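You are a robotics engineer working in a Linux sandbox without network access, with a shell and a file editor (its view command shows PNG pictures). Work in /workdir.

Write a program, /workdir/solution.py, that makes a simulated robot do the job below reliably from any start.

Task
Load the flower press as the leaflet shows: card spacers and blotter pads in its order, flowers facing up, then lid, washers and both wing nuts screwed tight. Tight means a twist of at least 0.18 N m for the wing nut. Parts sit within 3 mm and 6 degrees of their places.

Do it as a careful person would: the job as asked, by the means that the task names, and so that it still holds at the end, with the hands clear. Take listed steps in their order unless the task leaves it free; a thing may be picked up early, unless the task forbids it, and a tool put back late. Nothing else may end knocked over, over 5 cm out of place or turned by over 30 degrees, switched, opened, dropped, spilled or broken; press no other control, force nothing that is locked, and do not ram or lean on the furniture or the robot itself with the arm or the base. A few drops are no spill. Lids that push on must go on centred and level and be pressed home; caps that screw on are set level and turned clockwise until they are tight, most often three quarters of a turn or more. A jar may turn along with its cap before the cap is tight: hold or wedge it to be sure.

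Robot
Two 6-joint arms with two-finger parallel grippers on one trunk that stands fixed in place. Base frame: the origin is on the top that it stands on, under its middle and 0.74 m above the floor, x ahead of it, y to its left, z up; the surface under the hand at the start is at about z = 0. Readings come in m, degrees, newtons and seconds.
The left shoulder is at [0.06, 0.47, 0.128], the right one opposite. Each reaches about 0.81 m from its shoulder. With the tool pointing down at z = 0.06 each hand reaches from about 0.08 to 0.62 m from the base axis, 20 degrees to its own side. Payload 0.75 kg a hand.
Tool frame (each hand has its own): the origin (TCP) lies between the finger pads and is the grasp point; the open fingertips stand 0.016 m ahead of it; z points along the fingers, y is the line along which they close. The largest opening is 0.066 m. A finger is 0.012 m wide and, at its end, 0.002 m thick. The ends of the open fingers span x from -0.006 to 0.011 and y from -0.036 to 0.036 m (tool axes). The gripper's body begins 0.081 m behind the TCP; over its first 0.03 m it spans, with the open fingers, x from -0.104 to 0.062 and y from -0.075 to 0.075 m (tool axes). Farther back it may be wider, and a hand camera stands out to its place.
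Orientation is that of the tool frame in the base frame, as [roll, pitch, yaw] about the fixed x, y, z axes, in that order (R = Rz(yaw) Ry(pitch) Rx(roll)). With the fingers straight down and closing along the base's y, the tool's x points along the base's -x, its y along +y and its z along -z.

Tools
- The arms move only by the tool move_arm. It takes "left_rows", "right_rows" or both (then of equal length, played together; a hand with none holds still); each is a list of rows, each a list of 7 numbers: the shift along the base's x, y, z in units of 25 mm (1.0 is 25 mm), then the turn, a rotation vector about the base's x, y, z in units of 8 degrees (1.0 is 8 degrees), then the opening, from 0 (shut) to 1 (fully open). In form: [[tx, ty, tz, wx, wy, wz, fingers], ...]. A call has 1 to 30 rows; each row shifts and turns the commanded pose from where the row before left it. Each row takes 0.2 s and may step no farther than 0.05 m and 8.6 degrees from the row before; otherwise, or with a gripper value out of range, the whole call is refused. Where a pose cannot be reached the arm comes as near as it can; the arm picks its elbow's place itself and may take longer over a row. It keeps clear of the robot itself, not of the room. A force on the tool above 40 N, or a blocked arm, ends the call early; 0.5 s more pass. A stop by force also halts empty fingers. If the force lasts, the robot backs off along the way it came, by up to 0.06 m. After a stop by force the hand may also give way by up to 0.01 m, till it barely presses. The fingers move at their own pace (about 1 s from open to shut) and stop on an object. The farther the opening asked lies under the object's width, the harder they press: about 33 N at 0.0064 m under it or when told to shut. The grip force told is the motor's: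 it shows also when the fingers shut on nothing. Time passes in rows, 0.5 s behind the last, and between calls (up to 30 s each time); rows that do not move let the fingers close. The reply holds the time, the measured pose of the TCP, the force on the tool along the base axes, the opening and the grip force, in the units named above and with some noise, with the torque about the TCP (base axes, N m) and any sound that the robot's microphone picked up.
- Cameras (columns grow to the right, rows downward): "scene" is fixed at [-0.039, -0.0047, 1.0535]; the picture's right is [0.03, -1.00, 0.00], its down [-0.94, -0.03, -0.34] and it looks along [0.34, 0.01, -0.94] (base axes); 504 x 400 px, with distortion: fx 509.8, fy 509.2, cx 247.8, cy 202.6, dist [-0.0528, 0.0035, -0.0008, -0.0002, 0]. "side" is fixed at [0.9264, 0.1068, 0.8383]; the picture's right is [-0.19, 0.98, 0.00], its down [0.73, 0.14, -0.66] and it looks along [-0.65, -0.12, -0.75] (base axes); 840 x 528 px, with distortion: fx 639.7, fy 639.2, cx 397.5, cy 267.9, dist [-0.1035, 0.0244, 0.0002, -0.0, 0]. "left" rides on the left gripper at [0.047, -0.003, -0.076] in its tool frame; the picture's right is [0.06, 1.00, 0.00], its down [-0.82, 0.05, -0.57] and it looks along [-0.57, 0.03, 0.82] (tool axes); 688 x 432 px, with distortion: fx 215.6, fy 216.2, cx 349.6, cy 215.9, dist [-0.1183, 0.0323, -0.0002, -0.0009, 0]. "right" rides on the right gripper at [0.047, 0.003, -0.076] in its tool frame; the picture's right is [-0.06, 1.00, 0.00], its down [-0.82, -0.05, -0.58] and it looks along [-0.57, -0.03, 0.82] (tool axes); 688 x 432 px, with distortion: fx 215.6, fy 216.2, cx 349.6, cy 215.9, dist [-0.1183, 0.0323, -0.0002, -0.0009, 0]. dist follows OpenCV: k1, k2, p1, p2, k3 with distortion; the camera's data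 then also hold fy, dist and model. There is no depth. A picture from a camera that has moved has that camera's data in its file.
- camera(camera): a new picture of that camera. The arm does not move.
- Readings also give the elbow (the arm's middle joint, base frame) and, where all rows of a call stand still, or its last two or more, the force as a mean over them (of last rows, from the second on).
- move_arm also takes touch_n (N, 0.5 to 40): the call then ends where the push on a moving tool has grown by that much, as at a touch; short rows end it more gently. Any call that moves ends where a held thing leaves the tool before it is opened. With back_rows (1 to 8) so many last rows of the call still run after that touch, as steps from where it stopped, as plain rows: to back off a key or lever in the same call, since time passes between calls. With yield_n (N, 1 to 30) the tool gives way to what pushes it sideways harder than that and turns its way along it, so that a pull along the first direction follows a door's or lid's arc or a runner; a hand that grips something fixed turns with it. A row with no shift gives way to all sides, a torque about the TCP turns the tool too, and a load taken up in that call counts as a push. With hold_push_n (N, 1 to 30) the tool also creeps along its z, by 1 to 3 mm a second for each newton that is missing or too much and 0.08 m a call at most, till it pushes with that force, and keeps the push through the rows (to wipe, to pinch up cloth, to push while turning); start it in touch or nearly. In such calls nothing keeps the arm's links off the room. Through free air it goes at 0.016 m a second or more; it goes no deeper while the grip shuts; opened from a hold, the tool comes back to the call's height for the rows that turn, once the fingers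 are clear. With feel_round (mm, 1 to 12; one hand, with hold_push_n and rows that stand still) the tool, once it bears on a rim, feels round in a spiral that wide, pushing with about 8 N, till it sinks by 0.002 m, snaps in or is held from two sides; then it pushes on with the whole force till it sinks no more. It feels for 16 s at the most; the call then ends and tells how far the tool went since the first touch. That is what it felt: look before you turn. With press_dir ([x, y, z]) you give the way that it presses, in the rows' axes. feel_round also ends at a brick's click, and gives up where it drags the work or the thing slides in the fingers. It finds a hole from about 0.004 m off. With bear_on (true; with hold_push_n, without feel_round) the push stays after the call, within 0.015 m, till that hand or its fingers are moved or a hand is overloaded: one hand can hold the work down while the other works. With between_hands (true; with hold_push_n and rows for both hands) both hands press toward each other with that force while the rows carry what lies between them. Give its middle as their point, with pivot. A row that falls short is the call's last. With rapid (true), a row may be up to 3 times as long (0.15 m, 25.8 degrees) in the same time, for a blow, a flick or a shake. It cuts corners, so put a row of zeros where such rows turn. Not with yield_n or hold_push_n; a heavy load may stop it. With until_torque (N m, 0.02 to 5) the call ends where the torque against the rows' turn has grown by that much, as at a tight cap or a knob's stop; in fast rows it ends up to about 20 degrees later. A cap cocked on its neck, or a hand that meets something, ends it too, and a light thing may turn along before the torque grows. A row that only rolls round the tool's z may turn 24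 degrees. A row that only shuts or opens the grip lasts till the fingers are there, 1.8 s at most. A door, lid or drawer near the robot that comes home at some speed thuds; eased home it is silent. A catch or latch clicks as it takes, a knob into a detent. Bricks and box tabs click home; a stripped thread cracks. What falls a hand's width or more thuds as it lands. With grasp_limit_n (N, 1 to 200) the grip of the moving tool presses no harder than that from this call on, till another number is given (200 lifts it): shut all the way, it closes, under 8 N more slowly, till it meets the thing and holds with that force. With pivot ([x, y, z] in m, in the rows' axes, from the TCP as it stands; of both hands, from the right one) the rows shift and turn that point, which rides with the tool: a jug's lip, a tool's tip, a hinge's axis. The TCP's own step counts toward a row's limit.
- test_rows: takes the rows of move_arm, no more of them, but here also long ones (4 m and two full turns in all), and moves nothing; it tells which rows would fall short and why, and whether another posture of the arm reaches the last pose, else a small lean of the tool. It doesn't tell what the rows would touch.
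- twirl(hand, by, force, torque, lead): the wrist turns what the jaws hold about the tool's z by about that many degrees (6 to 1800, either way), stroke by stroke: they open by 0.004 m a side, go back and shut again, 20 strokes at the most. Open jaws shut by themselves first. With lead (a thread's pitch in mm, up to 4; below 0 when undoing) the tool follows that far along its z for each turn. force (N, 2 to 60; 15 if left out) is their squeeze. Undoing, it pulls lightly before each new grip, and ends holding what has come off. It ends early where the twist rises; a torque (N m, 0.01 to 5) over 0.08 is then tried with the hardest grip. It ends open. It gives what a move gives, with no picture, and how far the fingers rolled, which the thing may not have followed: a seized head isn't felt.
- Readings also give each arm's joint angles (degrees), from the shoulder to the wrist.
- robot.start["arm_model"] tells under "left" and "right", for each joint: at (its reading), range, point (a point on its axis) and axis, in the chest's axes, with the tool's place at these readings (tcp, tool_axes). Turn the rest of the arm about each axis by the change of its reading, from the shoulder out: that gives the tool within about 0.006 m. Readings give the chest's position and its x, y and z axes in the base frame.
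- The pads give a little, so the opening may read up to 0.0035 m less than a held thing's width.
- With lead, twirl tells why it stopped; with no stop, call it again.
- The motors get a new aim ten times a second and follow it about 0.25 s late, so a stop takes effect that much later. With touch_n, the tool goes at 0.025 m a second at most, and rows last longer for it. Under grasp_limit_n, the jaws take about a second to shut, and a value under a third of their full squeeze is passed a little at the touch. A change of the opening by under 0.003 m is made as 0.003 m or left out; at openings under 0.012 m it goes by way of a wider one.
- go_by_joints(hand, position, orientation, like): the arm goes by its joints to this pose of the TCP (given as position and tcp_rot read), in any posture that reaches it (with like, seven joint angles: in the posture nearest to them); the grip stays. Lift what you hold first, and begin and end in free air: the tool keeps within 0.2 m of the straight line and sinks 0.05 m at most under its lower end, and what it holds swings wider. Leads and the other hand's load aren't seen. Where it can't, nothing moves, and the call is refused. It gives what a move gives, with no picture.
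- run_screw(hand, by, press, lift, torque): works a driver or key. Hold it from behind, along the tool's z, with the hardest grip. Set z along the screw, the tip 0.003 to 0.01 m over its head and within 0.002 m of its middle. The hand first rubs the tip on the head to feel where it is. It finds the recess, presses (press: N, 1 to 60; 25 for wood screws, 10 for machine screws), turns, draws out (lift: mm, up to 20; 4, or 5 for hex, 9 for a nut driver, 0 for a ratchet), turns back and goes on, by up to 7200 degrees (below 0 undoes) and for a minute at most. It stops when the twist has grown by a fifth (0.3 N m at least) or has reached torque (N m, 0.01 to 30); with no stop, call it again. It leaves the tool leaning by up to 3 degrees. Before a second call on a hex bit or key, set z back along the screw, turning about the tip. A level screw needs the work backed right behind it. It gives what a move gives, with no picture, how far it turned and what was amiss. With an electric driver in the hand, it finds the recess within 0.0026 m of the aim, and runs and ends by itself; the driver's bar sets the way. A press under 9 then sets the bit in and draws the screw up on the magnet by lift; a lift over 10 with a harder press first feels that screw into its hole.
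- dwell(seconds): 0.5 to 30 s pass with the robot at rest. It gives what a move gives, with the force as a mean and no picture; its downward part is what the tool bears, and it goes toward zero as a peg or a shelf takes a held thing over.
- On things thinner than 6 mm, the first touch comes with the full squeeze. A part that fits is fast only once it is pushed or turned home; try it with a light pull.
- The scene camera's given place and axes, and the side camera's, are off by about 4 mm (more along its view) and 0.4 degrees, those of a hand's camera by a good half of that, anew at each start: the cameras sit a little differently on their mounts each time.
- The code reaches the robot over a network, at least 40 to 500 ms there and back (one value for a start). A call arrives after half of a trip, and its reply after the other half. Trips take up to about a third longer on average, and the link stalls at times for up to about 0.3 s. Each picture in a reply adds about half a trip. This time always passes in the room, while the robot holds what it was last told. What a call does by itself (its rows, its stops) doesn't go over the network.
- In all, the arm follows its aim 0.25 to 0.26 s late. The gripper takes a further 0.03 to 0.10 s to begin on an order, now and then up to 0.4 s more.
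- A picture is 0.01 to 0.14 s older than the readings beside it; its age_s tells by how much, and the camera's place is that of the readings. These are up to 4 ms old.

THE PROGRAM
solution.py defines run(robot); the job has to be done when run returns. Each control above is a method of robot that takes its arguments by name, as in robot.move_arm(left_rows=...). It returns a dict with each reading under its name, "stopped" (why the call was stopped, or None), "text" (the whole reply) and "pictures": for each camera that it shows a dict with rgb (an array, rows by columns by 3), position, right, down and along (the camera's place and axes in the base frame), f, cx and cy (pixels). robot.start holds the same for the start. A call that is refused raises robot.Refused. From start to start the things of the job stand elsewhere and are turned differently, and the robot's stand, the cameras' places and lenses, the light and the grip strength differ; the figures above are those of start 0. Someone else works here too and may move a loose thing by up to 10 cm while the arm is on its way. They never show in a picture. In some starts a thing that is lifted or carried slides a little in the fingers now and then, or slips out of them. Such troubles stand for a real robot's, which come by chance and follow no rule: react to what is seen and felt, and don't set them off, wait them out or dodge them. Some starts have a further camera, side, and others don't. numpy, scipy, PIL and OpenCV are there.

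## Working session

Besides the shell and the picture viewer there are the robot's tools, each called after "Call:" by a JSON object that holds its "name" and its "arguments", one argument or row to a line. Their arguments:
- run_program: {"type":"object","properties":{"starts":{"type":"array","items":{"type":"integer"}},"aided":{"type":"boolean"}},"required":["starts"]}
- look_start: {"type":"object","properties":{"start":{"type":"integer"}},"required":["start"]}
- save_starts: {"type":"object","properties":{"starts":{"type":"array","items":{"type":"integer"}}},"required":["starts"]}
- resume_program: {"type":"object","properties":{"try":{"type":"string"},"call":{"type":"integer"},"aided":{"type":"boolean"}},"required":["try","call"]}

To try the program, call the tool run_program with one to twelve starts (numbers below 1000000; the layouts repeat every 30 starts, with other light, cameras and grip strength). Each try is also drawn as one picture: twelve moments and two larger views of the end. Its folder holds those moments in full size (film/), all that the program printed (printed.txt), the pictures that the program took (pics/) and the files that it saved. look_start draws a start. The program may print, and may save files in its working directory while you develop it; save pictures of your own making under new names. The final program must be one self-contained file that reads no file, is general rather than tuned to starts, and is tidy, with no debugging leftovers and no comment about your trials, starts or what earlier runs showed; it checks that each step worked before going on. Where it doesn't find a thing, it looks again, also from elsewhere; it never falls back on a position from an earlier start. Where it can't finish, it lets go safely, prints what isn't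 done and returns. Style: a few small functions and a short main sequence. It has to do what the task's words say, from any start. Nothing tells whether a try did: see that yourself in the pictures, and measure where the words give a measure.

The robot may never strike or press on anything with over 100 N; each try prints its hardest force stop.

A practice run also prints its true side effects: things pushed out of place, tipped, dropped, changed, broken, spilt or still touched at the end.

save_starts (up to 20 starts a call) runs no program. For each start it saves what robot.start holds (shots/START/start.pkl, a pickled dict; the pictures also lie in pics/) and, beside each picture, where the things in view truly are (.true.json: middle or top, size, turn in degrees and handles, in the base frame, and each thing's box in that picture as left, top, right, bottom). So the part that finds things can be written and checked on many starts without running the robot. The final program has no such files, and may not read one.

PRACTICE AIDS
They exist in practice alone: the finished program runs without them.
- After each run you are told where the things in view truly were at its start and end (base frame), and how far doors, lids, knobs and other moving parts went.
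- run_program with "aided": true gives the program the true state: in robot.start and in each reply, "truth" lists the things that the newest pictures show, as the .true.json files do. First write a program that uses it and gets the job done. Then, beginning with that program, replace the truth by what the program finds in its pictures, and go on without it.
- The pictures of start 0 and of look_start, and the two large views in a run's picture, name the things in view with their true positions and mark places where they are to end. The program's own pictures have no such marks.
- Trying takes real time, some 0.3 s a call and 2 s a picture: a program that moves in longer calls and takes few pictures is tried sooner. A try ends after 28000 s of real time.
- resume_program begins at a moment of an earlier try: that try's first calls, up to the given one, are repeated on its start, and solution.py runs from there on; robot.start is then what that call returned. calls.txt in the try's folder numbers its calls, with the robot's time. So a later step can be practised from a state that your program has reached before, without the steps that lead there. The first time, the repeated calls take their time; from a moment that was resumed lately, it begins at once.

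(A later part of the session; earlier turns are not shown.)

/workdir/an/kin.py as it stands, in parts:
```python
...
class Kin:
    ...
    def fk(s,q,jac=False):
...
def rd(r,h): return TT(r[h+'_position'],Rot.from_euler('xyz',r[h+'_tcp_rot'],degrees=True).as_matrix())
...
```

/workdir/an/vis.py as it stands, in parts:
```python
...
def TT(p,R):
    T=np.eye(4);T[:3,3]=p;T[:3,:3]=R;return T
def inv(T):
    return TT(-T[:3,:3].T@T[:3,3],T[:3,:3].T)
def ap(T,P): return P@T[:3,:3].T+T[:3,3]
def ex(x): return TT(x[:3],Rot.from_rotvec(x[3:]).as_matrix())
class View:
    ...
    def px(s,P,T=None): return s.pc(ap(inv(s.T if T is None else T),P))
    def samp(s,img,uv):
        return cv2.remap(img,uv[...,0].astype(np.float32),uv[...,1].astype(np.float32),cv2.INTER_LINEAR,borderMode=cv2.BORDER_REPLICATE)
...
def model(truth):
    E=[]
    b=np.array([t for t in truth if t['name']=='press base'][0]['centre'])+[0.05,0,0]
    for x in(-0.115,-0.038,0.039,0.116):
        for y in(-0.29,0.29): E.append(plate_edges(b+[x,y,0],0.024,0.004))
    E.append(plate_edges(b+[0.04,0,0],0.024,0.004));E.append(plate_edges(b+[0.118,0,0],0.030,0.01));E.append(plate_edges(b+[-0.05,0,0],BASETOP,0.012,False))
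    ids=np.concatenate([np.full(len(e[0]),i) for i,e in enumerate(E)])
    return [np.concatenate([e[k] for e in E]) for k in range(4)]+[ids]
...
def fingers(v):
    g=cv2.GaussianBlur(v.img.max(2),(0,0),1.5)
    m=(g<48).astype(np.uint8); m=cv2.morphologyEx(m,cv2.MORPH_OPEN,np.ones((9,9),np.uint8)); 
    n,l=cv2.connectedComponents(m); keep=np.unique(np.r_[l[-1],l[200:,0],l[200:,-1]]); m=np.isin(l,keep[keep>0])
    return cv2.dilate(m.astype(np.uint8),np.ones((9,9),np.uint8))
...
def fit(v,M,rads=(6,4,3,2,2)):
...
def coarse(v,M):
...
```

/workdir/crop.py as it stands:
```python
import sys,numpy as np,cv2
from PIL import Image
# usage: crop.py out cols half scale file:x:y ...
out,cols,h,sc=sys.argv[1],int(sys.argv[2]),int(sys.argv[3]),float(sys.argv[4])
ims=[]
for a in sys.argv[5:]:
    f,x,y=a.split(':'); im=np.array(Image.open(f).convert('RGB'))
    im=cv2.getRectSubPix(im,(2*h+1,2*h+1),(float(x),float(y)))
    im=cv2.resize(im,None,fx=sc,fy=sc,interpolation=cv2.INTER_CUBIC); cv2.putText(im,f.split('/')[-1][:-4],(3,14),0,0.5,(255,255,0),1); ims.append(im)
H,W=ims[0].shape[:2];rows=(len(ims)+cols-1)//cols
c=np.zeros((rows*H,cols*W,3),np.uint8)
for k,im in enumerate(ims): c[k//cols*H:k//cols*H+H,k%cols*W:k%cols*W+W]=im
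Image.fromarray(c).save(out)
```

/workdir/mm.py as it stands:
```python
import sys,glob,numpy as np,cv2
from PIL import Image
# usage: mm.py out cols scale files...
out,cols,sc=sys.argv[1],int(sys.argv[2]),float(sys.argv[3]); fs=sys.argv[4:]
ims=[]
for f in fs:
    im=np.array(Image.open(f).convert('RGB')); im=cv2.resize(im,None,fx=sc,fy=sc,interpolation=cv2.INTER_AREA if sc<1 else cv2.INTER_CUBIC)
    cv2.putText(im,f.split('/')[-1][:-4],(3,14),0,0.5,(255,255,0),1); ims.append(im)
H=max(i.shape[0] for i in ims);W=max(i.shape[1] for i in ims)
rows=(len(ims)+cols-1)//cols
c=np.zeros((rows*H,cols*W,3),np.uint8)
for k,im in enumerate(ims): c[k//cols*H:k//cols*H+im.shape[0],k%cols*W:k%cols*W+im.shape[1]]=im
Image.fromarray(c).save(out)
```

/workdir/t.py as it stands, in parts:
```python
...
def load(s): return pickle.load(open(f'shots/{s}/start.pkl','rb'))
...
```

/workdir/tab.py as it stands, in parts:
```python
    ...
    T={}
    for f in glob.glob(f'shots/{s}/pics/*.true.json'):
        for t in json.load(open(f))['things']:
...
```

```bash
cd /workdir; cat > an/fr2.py <<'E'
import sys; sys.path.insert(0,'an')
from kin import *
np.set_printoptions(precision=2,suppress=True,linewidth=200,floatmode='fixed',sign=' ')
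s=pickle.load(open('shots/1/start.pkl','rb')); K=Kin(s,'right')
L=pickle.load(open('runs/006_start1/log.pkl','rb'))
print(np.degrees(L[0][1])); print(K.fk(L[0][1],True)[1][:3]*17.45)
for tag,qc,q,t,F,M in L[::1]:
    A=K.fk(qc);B=K.fk(q)
    print(tag,t,(B-A)[:3,3]*1e3,Rot.from_matrix(B[:3,:3]@A[:3,:3].T).as_rotvec(degrees=True),F)
E
python3 an/fr2.py | awk 'NR<5 || (NR>9&&NR<17) || NR>26'
```

```text
[  53.80   13.70   87.38   13.12   63.12  139.42]
[[-7.15  0.33 -2.53 -2.36 -2.26 -0.00]
 [ 4.36  0.45 -3.46  1.90 -2.49  0.00]
 [ 0.00 -8.35 -6.10  0.69 -0.91  0.00]]
ramp 7.1 [ 0.95 -5.18 -9.65] [-1.18  0.53 -0.09] [-1.9, -2.6, -1.8]
ramp 8.1 [ 0.08 -5.07 -9.47] [-1.33  0.47 -0.11] [-0.7, -1.5, -0.7]
ramp 9.1 [ 0.73 -4.95 -9.39] [-1.38  0.41 -0.13] [-1.2, -0.9, -0.7]
ramp 10.2 [ 1.19 -4.52 -8.51] [-0.92  0.53 -0.28] [-1.4, -0.8, 0.8]
ramp 11.1 [ -0.15  -4.98 -10.03] [-1.16  0.57 -0.18] [-0.5, -2.9, -0.1]
ramp 12.1 [ 0.03 -5.44 -9.75] [-1.20  0.41 -0.23] [-1.3, -1.2, 0.1]
dwel 14.9 [ 0.03 -5.04 -9.65] [-1.20  0.41 -0.23] [-0.7, -2.2, -0.3]
ramp 27.6 [ -2.50   1.30 -15.10] [-1.80  1.33  0.16] [1.5, 1.6, 0.4]
ramp 28.6 [ -2.88   1.14 -14.69] [-1.54  1.29  0.34] [1.0, 2.5, -0.3]
ramp 29.6 [ -2.75   1.59 -14.79] [-1.77  1.17  0.29] [1.3, 3.0, -0.4]
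ramp 30.6 [ -2.01   1.34 -14.39] [-1.70  1.43 -0.03] [1.0, 2.6, 0.6]
ramp 31.6 [ -1.66   0.81 -14.18] [-1.43  1.30  0.12] [1.9, 3.4, 0.4]
ramp 32.6 [ -2.21   1.58 -13.78] [-1.66  1.18  0.16] [1.5, 3.3, 0.2]
ramp 33.5 [ -2.34   1.16 -14.28] [-1.68  1.43  0.24] [0.9, 2.7, 0.1]
ramp 34.6 [ -1.16   0.55 -15.09] [-1.41  1.31  0.39] [1.7, 2.2, -0.3]
ramp 35.6 [ -1.67   0.94 -14.69] [-1.72  1.19  0.23] [2.3, 2.2, 0.1]
dwel 38.4 [ -1.67   0.54 -14.39] [-1.72  1.09  0.19] [2.3, 2.6, 0.5]
dwel 41.2 [ -1.67   0.24 -14.19] [-1.72  1.09  0.19] [1.4, 2.7, 1.3]
step 42.6 [ 0.20 -5.02 -9.80] [-1.18  0.29  0.22] [-2.3, -3.0, -0.8]
dwel 44.4 [ 0.00 -4.32 -9.80] [-1.27  0.48  0.18] [-0.8, -2.6, -0.2]
step 45.8 [ 0.99 -5.97 -9.64] [-1.10  0.67 -0.10] [-0.9, -1.7, -0.3]
step 47.2 [ 0.67 -6.10 -9.68] [-1.29  0.58 -0.12] [-0.8, -2.7, -1.3]
step 48.5 [ -2.91   0.49 -14.89] [-1.81  1.36  0.13] [1.9, 2.1, 0.5]
dwel 50.3 [ -2.81  -0.31 -14.39] [-1.72  1.26  0.20] [1.2, 2.8, -0.4]
step 51.7 [ -3.67   0.55 -15.99] [-1.76  1.27  0.16] [1.5, 2.3, 0.2]
step 53.1 [ -0.57   1.43 -15.33] [-1.68  1.62 -0.20] [2.6, 2.2, -0.4]
dwel 54.9 [ -0.47   1.13 -15.33] [-1.68  1.53 -0.24] [1.3, 1.4, 0.1]
step 56.3 [  0.29  -5.16 -10.79] [-1.10  0.48  0.14] [-2.5, -2.0, -0.6]
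dwel 58.1 [ -0.01  -5.26 -10.99] [-1.30  0.58 -0.03] [-1.0, -1.5, -0.5]
step 59.5 [  0.43  -5.19 -10.14] [-1.25  0.43 -0.11] [-1.4, -2.5, 0.9]
step 61.0 [ 0.30 -4.80 -9.30] [-1.30  0.19 -0.13] [-0.7, -1.6, -0.5]
step 62.4 [-0.11 -4.97 -9.45] [-1.28  0.30 -0.24] [-0.9, -1.9, -0.5]
step 63.7 [  0.29  -4.93 -10.11] [-1.46  0.51 -0.22] [-1.2, -2.0, -1.4]
step 65.1 [-0.11 -3.79 -9.36] [-1.34  0.43 -0.19] [-1.3, -1.5, -0.8]
step 66.5 [ 1.09 -3.36 -9.82] [-1.52  0.54 -0.30] [-1.6, -2.8, -0.8]
```

```bash
cd /workdir; cat > an/fing.py <<'E'
import sys; sys.path.insert(0,'an')
from kin import *
from vis import *
from PIL import Image
C={'005_start0':([-0.82,-0.35,0.13],[-0.05,0.02,-0.03]),'005_start1':([1.58,-0.13,5.38],[0.07,-0.02,0.01]),'005_start17':([-1.96,1.14,-1.58],[0.18,-0.1,-0.04])}
ims=[]
for run,(dp,dw) in C.items():
    L=pickle.load(open(f'runs/{run}/log.pkl','rb')); s=L[0]['r']
    X=inv(rd(s,'right'))@View(s['pictures']['right']).T; print(X[:3,3])
    X=X@ex(np.r_[np.array(dp)*1e-3,np.radians(dw)])
    S=[e for e in L if e['kind']=='shot']
    for sg,k in((-1,44),(1,44)):
        v=View(S[k]['r']['pictures']['right']); v.T=X
        x,z=np.meshgrid(np.arange(-0.03,0.03,0.0002),np.arange(-0.06,0.03,0.0002))
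        P=np.stack([x,0*x+sg*0.033,z],-1)
        im=v.samp(v.img,v.px(P)); im=(255*(im/255)**0.5).astype(np.uint8)
        for a in range(0,450,50): im[a,::4]=(255,0,0) if a==300 else (0,160,0)
        for a in range(0,300,50): im[::4,a]=(255,0,0) if a==150 else (0,160,0)
        ims.append(im)
Image.fromarray(np.hstack(ims)).save('v/a.png')
E
python3 an/fing.py
```

```text
[ 0.04662231  0.00363864 -0.07604032]
[ 0.04744009  0.00315261 -0.07580389]
[ 0.0466159   0.00256943 -0.07578585]
```

View /workdir/v/a.png

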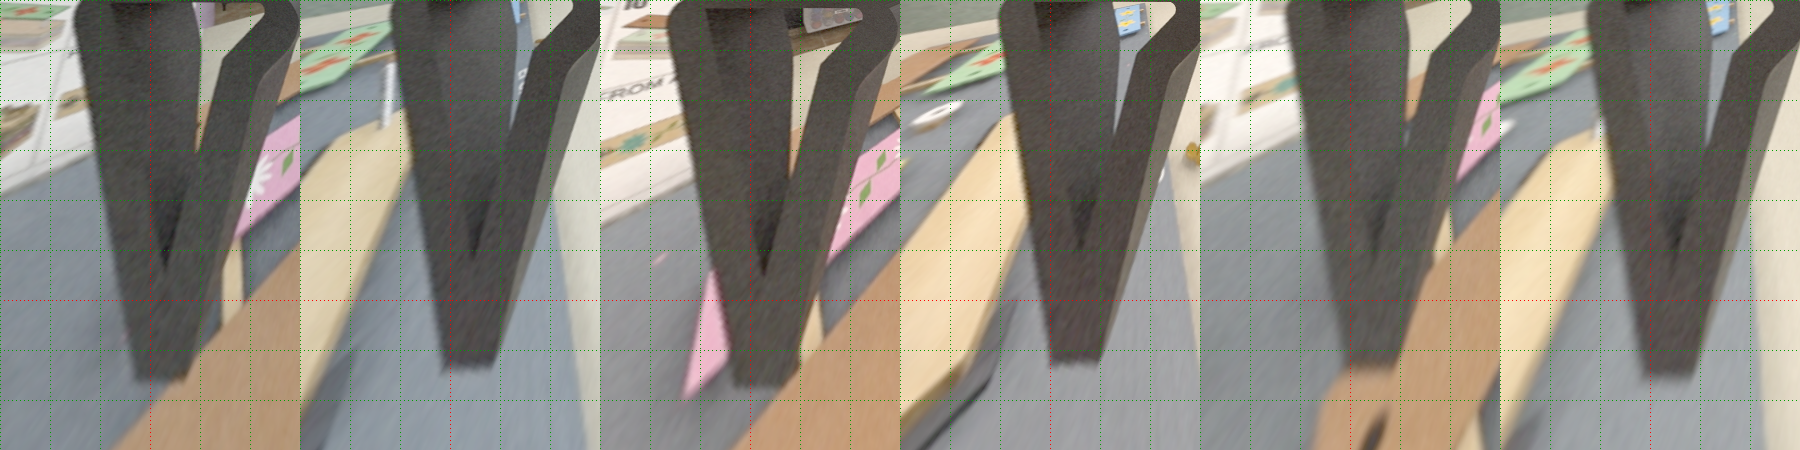

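```bash
cd /workdir; cat > an/x.py <<'E'
import sys; sys.path.insert(0,'an')
from kin import *
from vis import *
np.set_printoptions(precision=3,suppress=True,linewidth=200,floatmode='fixed',sign=' ')
def six(X): return np.r_[X[:3,3]*1e3,Rot.from_matrix(X[:3,:3]).as_euler('xyz',degrees=True)]
for run in('005_start0','005_start1','005_start17'):
    am,out=pickle.load(open(f'an/{run}.pkl','rb'))
    X=np.array([six(inv(o['tool'])@o['read']) for o in out]); print(np.median(X,0),X.std(0))
for h in('left','right'):
    A=[];B=[];C=[]
    for s in range(40):
        d=pickle.load(open(f'shots/{s}/start.pkl','rb')); K=Kin(d,h); T=View(d['pictures'][h]).T
        A.append(six(inv(rd(d,h))@T)); B.append(six(inv(K.T0)@T))
        T0=K.fk(np.zeros(6)); 
        P=[];M=np.eye(4)
        for a,p,dq in zip(K.ax,K.pt,-K.at):
            P.append(np.r_[ap(M,p),M[:3,:3]@a]); m=np.eye(4); m[:3,:3]=Rot.from_rotvec(a*dq).as_matrix(); m[:3,3]=p-m[:3,:3]@p; M=M@m
        C.append(np.vstack([P,np.r_[T0[:3,3],Rot.from_matrix(T0[:3,:3]).as_rotvec()]]))
    print(h,np.mean(A,0),np.std(A,0)); print(h,np.mean(B,0),np.std(B,0)); print(np.mean(C,0).round(4),np.std(C,0).max(1)*1e3)
E
python3 an/x.py
```

```text
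[ 47.487   3.051 -75.537 -35.049   0.022  93.416] [ 0.424  0.238  0.191  0.052  0.044  0.028]
[ 47.252   2.352 -75.605 -35.031   0.047  93.392] [ 0.247  0.390  0.232  0.079  0.080  0.042]
[ 46.647   3.169 -75.696 -35.123   0.062  93.352] [ 0.266  0.388  0.156  0.042  0.062  0.041]
left [ 46.933  -2.849 -75.729 -35.102   0.005  86.565] [ 0.699  0.689  0.151  0.055  0.056  0.065]
left [ 46.918  -2.852 -75.727 -35.104   0.011  86.577] [ 0.672  0.708  0.105  0.047  0.050  0.055]
[[ 0.060  0.470  0.080  0.000  0.000 -1.000]
 [ 0.060  0.470  0.128  0.000  1.000  0.000]
 [ 0.120  0.470  0.428  0.000  1.000 -0.000]
 [ 0.120  0.470  0.628  0.000 -0.000 -1.000]
 [ 0.119  0.470  0.728 -0.000  1.000 -0.000]
 [ 0.119  0.470  0.833  0.000 -0.000 -1.000]
 [ 0.119  0.470  0.928 -0.000 -0.001 -0.001]] [ 0.000  0.049  0.049  0.071  0.072  0.083  0.086]
right [ 46.977   2.838 -75.679 -35.115   0.009  93.427] [ 0.451  0.469  0.172  0.061  0.062  0.060]
right [ 46.989   2.786 -75.659 -35.107   0.012  93.434] [ 0.451  0.431  0.113  0.049  0.052  0.054]
[[ 0.060 -0.470  0.080  0.000  0.000  1.000]
 [ 0.060 -0.470  0.128  0.000  1.000  0.000]
 [ 0.119 -0.470  0.428  0.000  1.000  0.000]
 [ 0.119 -0.470  0.628 -0.000 -0.000  1.000]
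 [ 0.119 -0.470  0.728  0.000  1.000 -0.000]
 [ 0.119 -0.470  0.833 -0.000  0.000  1.000]
 [ 0.119 -0.470  0.928 -0.000 -0.001  0.001]] [ 0.000  0.055  0.055  0.078  0.069  0.087  0.101]
```

```bash
cd /workdir; cat > an/x2.py <<'E'
import sys; sys.path.insert(0,'an')
from kin import *
from vis import *
np.set_printoptions(precision=2,suppress=True,linewidth=200,floatmode='fixed',sign=' ')
L=pickle.load(open('runs/005_start1/log.pkl','rb')); e=[e for e in L if e['kind']=='shot'][3]['r']; print({k:v for k,v in e.items() if k not in('truth','pictures')})
X0=TT([0.04695,0.00283,-0.0757],Rot.from_euler('xyz',[-35.11,0.01,93.43],degrees=True).as_matrix())
for run in('005_start0','005_start1'):
    am,out=pickle.load(open(f'an/{run}.pkl','rb'))
    for o in out[1:12]+out[37:50]:
        A=o['read']@inv(X0);B=o['tool']; Tt=o['T']@inv(X0)
        print((A-B)[:3,3]*1e3,Rot.from_matrix(A[:3,:3]@B[:3,:3].T).as_rotvec(degrees=True),' true-cam',(o['T']-o['read'])[:3,3]*1e3,' true-tool',(o['T']-B@X0)[:3,3]*1e3)
    print()
E
python3 an/x2.py
```

```text
{'stopped': None, 'text': 'taken', 'taken': ''}
[ 0.57  0.65  0.06] [ 0.10 -0.01  0.01]  true-cam [-0.94 -2.21 -1.36]  true-tool [-0.39 -1.71 -1.26]
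[ 0.10  0.75  0.17] [ 0.08  0.01  0.05]  true-cam [-0.85 -1.99 -1.73]  true-tool [-0.76 -1.36 -1.54]
[ 0.21  1.09 -0.03] [ 0.06  0.03  0.01]  true-cam [-0.93 -2.19 -1.55]  true-tool [-0.68 -1.19 -1.56]
[ 0.37  0.63  0.06] [ 0.12 -0.03 -0.01]  true-cam [-0.98 -2.06 -1.47]  true-tool [-0.66 -1.61 -1.37]
[ 0.05  0.93 -0.29] [ 0.09 -0.04  0.02]  true-cam [-0.74 -2.43 -1.43]  true-tool [-0.76 -1.64 -1.67]
[ 0.36  0.67  0.02] [ 0.09 -0.01 -0.00]  true-cam [-0.92 -2.11 -1.62]  true-tool [-0.58 -1.59 -1.57]
[ 0.11  0.74 -0.12] [ 0.10 -0.01  0.08]  true-cam [-0.83 -2.01 -1.77]  true-tool [-0.76 -1.41 -1.85]
[ 0.49  0.74  0.11] [ 0.11 -0.02 -0.04]  true-cam [-1.06 -2.38 -1.40]  true-tool [-0.58 -1.80 -1.24]
[ 0.24  0.58  0.22] [ 0.08 -0.05  0.03]  true-cam [-0.75 -2.06 -1.56]  true-tool [-0.59 -1.60 -1.31]
[ 0.26  0.56 -0.09] [ 0.11  0.01  0.05]  true-cam [-0.88 -2.27 -1.61]  true-tool [-0.63 -1.88 -1.66]
[ 0.18  0.72 -0.11] [ 0.05  0.02  0.01]  true-cam [-0.80 -2.13 -1.43]  true-tool [-0.60 -1.49 -1.52]
[ 0.16  0.70 -0.19] [ 0.13 -0.04 -0.01]  true-cam [-1.03 -2.40 -1.40]  true-tool [-0.92 -1.89 -1.54]
[ 0.17  0.73 -0.20] [ 0.05 -0.04  0.01]  true-cam [-0.94 -2.54 -1.25]  true-tool [-0.83 -1.88 -1.43]
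[ 0.18  0.43 -0.15] [ 0.04 -0.02 -0.03]  true-cam [-0.56 -2.38 -1.28]  true-tool [-0.38 -2.01 -1.39]
[ 0.14  0.64  0.01] [ 0.12  0.00  0.04]  true-cam [-1.63 -0.67 -1.13]  true-tool [-1.50 -0.20 -1.07]
[ 0.48  0.76 -0.26] [ 0.03  0.02 -0.02]  true-cam [-1.39 -1.17 -0.97]  true-tool [-0.87 -0.45 -1.21]
[ 0.27  0.72  0.08] [ 0.03 -0.00  0.05]  true-cam [-0.56 -3.83 -0.04]  true-tool [-0.32 -3.17  0.05]
[ 0.33  0.81 -0.21] [ 0.10 -0.03  0.02]  true-cam [ 1.41 -5.49  0.31]  true-tool [ 1.69 -4.82  0.07]
[ 0.47  0.46 -0.30] [ 0.07 -0.01  0.04]  true-cam [ 5.08 -6.27  1.54]  true-tool [ 5.56 -5.93  1.20]
[ 0.53  0.68 -0.01] [ 0.00 -0.07  0.00]  true-cam [ 6.31 -4.51  0.73]  true-tool [ 6.75 -3.83  0.72]
[ 0.31  0.57 -0.01] [ 0.08  0.01 -0.05]  true-cam [ 6.29 -3.57  2.65]  true-tool [ 6.60 -3.13  2.61]
[ 0.13  0.74 -0.07] [ 0.07 -0.05 -0.02]  true-cam [ 6.36 -3.35  1.13]  true-tool [ 6.40 -2.71  1.02]
[ 0.15  0.89 -0.17] [ 0.13 -0.02 -0.04]  true-cam [ 2.64 -7.19  0.96]  true-tool [ 2.76 -6.43  0.77]
[-0.27  0.35  0.04] [ 0.08 -0.00  0.01]  true-cam [ 4.43 -6.94  0.84]  true-tool [ 4.16 -6.68  0.88]

[-0.26  0.42 -0.19] [ 0.11 -0.10 -0.04]  true-cam [ 1.93 -0.97 -6.51]  true-tool [ 1.53 -0.71 -6.65]
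[-0.57  0.50 -0.34] [ 0.10 -0.04 -0.06]  true-cam [ 1.98 -0.73 -6.41]  true-tool [ 1.37 -0.39 -6.72]
[-0.34  0.50  0.13] [ 0.07 -0.04  0.04]  true-cam [ 2.04 -1.30 -6.61]  true-tool [ 1.63 -0.90 -6.45]
[-0.56  0.39 -0.45] [ 0.06 -0.02 -0.02]  true-cam [ 2.11 -1.16 -6.29]  true-tool [ 1.52 -0.85 -6.71]
[-0.46  0.30  0.11] [ 0.06 -0.02  0.03]  true-cam [ 2.19 -1.34 -6.41]  true-tool [ 1.68 -1.12 -6.28]
[-0.38  0.63 -0.19] [ 0.15 -0.06  0.05]  true-cam [ 2.18 -1.17 -6.40]  true-tool [ 1.70 -0.76 -6.53]
[-0.39  0.53 -0.09] [ 0.12 -0.03  0.03]  true-cam [ 2.02 -1.01 -6.56]  true-tool [ 1.58 -0.66 -6.61]
[-0.54  0.18  0.30] [-0.10 -0.08 -0.02]  true-cam [ 2.29 -1.20 -6.34]  true-tool [ 1.65 -0.86 -6.08]
[ 0.02  0.74  0.30] [ 0.11 -0.17 -0.05]  true-cam [ 2.18 -0.98 -6.77]  true-tool [ 1.97 -0.41 -6.42]
[-0.46  0.38 -0.18] [ 0.12 -0.07 -0.01]  true-cam [ 2.05 -1.04 -6.32]  true-tool [ 1.48 -0.83 -6.46]
[-0.30  0.35 -0.28] [ 0.06 -0.09 -0.02]  true-cam [ 1.86 -0.92 -6.46]  true-tool [ 1.44 -0.67 -6.71]
[-0.45  0.35  0.30] [ 0.13 -0.08  0.08]  true-cam [ 1.61 -0.78 -6.82]  true-tool [ 1.02 -0.63 -6.46]
[-0.53  0.38  0.30] [ 0.05 -0.08  0.01]  true-cam [ 1.62 -1.00 -6.74]  true-tool [ 0.96 -0.70 -6.42]
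[-0.40  0.58 -0.15] [ 0.10 -0.04  0.07]  true-cam [ 3.01 -2.82 -5.58]  true-tool [ 2.50 -2.36 -5.64]
[-0.36  0.24 -0.17] [ 0.08 -0.02  0.05]  true-cam [ 1.79 -0.16 -7.48]  true-tool [ 1.38 -0.03 -7.62]
[-0.21  0.65  0.03] [ 0.13 -0.04  0.01]  true-cam [ 2.32 -2.17 -5.67]  true-tool [ 2.05 -1.69 -5.52]
[-0.66  0.24  0.14] [ 0.05 -0.07  0.04]  true-cam [ 3.38  0.30 -6.85]  true-tool [ 2.60  0.46 -6.71]
[-0.23  0.33 -0.05] [ 0.10 -0.05  0.05]  true-cam [ 3.67  1.45 -5.49]  true-tool [ 3.37  1.59 -5.57]
[-0.41  0.45 -0.24] [ 0.05 -0.10  0.04]  true-cam [ 3.01  2.03 -4.36]  true-tool [ 2.49  2.38 -4.68]
[-0.45  0.23  0.05] [ 0.06 -0.10  0.06]  true-cam [-0.48  1.90 -4.63]  true-tool [-1.00  2.04 -4.62]
[-0.40  0.30 -0.23] [ 0.03 -0.07  0.01]  true-cam [-0.55  1.21 -3.69]  true-tool [-1.05  1.46 -3.93]
[-0.42  0.36 -0.06] [ 0.09 -0.09  0.02]  true-cam [ 0.08  1.47 -3.96]  true-tool [-0.46  1.71 -4.07]
[-0.53  0.27 -0.12] [ 0.06 -0.05  0.01]  true-cam [ 4.18  0.99 -5.30]  true-tool [ 3.58  1.17 -5.46]
[-0.56  0.32 -0.00] [ 0.11  0.00  0.00]  true-cam [ 6.28  1.41 -2.95]  true-tool [ 5.72  1.63 -2.94]
```

```bash
cd /workdir
cat > an/col.py <<'E'
import sys,json,glob; sys.path.insert(0,'an')
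from kin import *
from vis import *
np.set_printoptions(precision=2,suppress=True,linewidth=200,floatmode='fixed',sign=' ')
S={}
for s in range(40):
    d=pickle.load(open(f'shots/{s}/start.pkl','rb')); T=sum([json.load(open(f))['things'] for f in glob.glob(f'shots/{s}/pics/*.true.json')],[])
    M=model(T); b=np.array([t for t in T if t['name']=='press base'][0]['centre'])+[0.05,0,0]; b[2]=0
    for h in('left','right'):
        v=View(d['pictures'][h]); coarse(v,M); r,ok,side=fit(v,M,(8,6,4,3,2,2))
        g=ok&~side
        if g.sum()<60 or np.median(np.abs(r[g]))>0.3: print('bad',s,h,g.sum()); continue
        m=fingers(v)
        def col(P):
            uv=v.px(np.array(P)+b); k=(uv[:,0]>5)&(uv[:,0]<680)&(uv[:,1]>5)&(uv[:,1]<425)
            if k.sum()<4: return None
            uv=uv[k][None]; k=v.samp(m,uv)[0]==0
            return np.median(v.samp(v.img,uv)[0][k],0) if k.sum()>=4 else None
        def patch(x,y,z,a=0.018,c=0.06): return [[x+i,y+j,z] for i in(-a,a) for j in np.linspace(-c,c,7)]
        B=col(patch(-0.02,0.16,0.012,0.02,0.02)+patch(-0.02,-0.16,0.012,0.02,0.02)+patch(-0.1,0.16,0.012,0.02,0.02)+patch(-0.1,-0.16,0.012,0.02,0.02))
        if B is None: continue
        S.setdefault('board',[]).append(np.r_[np.log(B[0]/B[1]),np.log(B[2]/B[1]),np.log(B[1])]); 
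        F=np.median(v.img[m>0],0); S.setdefault('boardrgb',[]).append(B); S.setdefault('fingerrgb',[]).append(F)
        for n,P in dict(card=patch(-0.038,0.29 if h=='left' else -0.29,0.024),pink=patch(0.039,-0.29,0.024),blue=patch(-0.115,0.29,0.024),green=patch(0.039,0.29,0.024),yellow=patch(0.04,0,0.024),lid=patch(0.118,0,0.03),base=patch(-0.05,0,0.024),table=patch(0,0.46 if h=='left' else -0.46,0,0.1,0.02)).items():
            c=col(P)
            if c is not None: c=np.log(c/B); S.setdefault(n,[]).append([c[0]-c[1],c[2]-c[1],c[1]])
for n,a in S.items(): a=np.array(a); print(n,len(a),np.median(a,0),a.std(0),a.min(0),a.max(0))
E
python3 an/col.py
```

```text
bad 10 left 198
board 77 [-0.05  0.04  4.68] [ 0.04  0.04  0.16] [-0.13 -0.09  4.10] [ 0.16  0.14  5.02]
boardrgb 77 [ 103.53  107.44  114.81] [ 17.20  17.25  19.04] [ 58.85  60.29  64.12] [ 146.66  151.28  169.22]
fingerrgb 77 [ 28.00  25.00  22.00] [ 4.67  4.11  4.10] [ 15.00  12.00  10.00] [ 39.00  35.00  34.00]
card 76 [ 0.45 -0.52 -0.03] [ 0.02  0.02  0.05] [ 0.40 -0.60 -0.23] [ 0.49 -0.47  0.22]
blue 55 [-0.25  0.17  0.47] [ 0.02  0.05  0.04] [-0.29 -0.03  0.39] [-0.19  0.21  0.56]
green 76 [-0.20 -0.40  0.57] [ 0.03  0.03  0.12] [-0.27 -0.43 -0.41] [-0.00 -0.25  0.65]
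yellow 76 [ 0.13 -0.85  0.68] [ 0.05  0.10  0.08] [-0.01 -0.93  0.18] [ 0.20 -0.52  0.83]
base 75 [ 0.24 -0.43  0.53] [ 0.05  0.03  0.03] [ 0.08 -0.48  0.43] [ 0.28 -0.36  0.59]
table 77 [ 0.12 -0.22  0.49] [ 0.02  0.02  0.16] [ 0.05 -0.25 -0.11] [ 0.17 -0.14  0.79]
pink 59 [ 0.44  0.11  0.32] [ 0.06  0.03  0.12] [ 0.28 -0.00 -0.35] [ 0.53  0.17  0.55]
lid 46 [ 0.24 -0.45  0.47] [ 0.03  0.06  0.27] [ 0.17 -0.49 -0.84] [ 0.28 -0.17  0.59]
```

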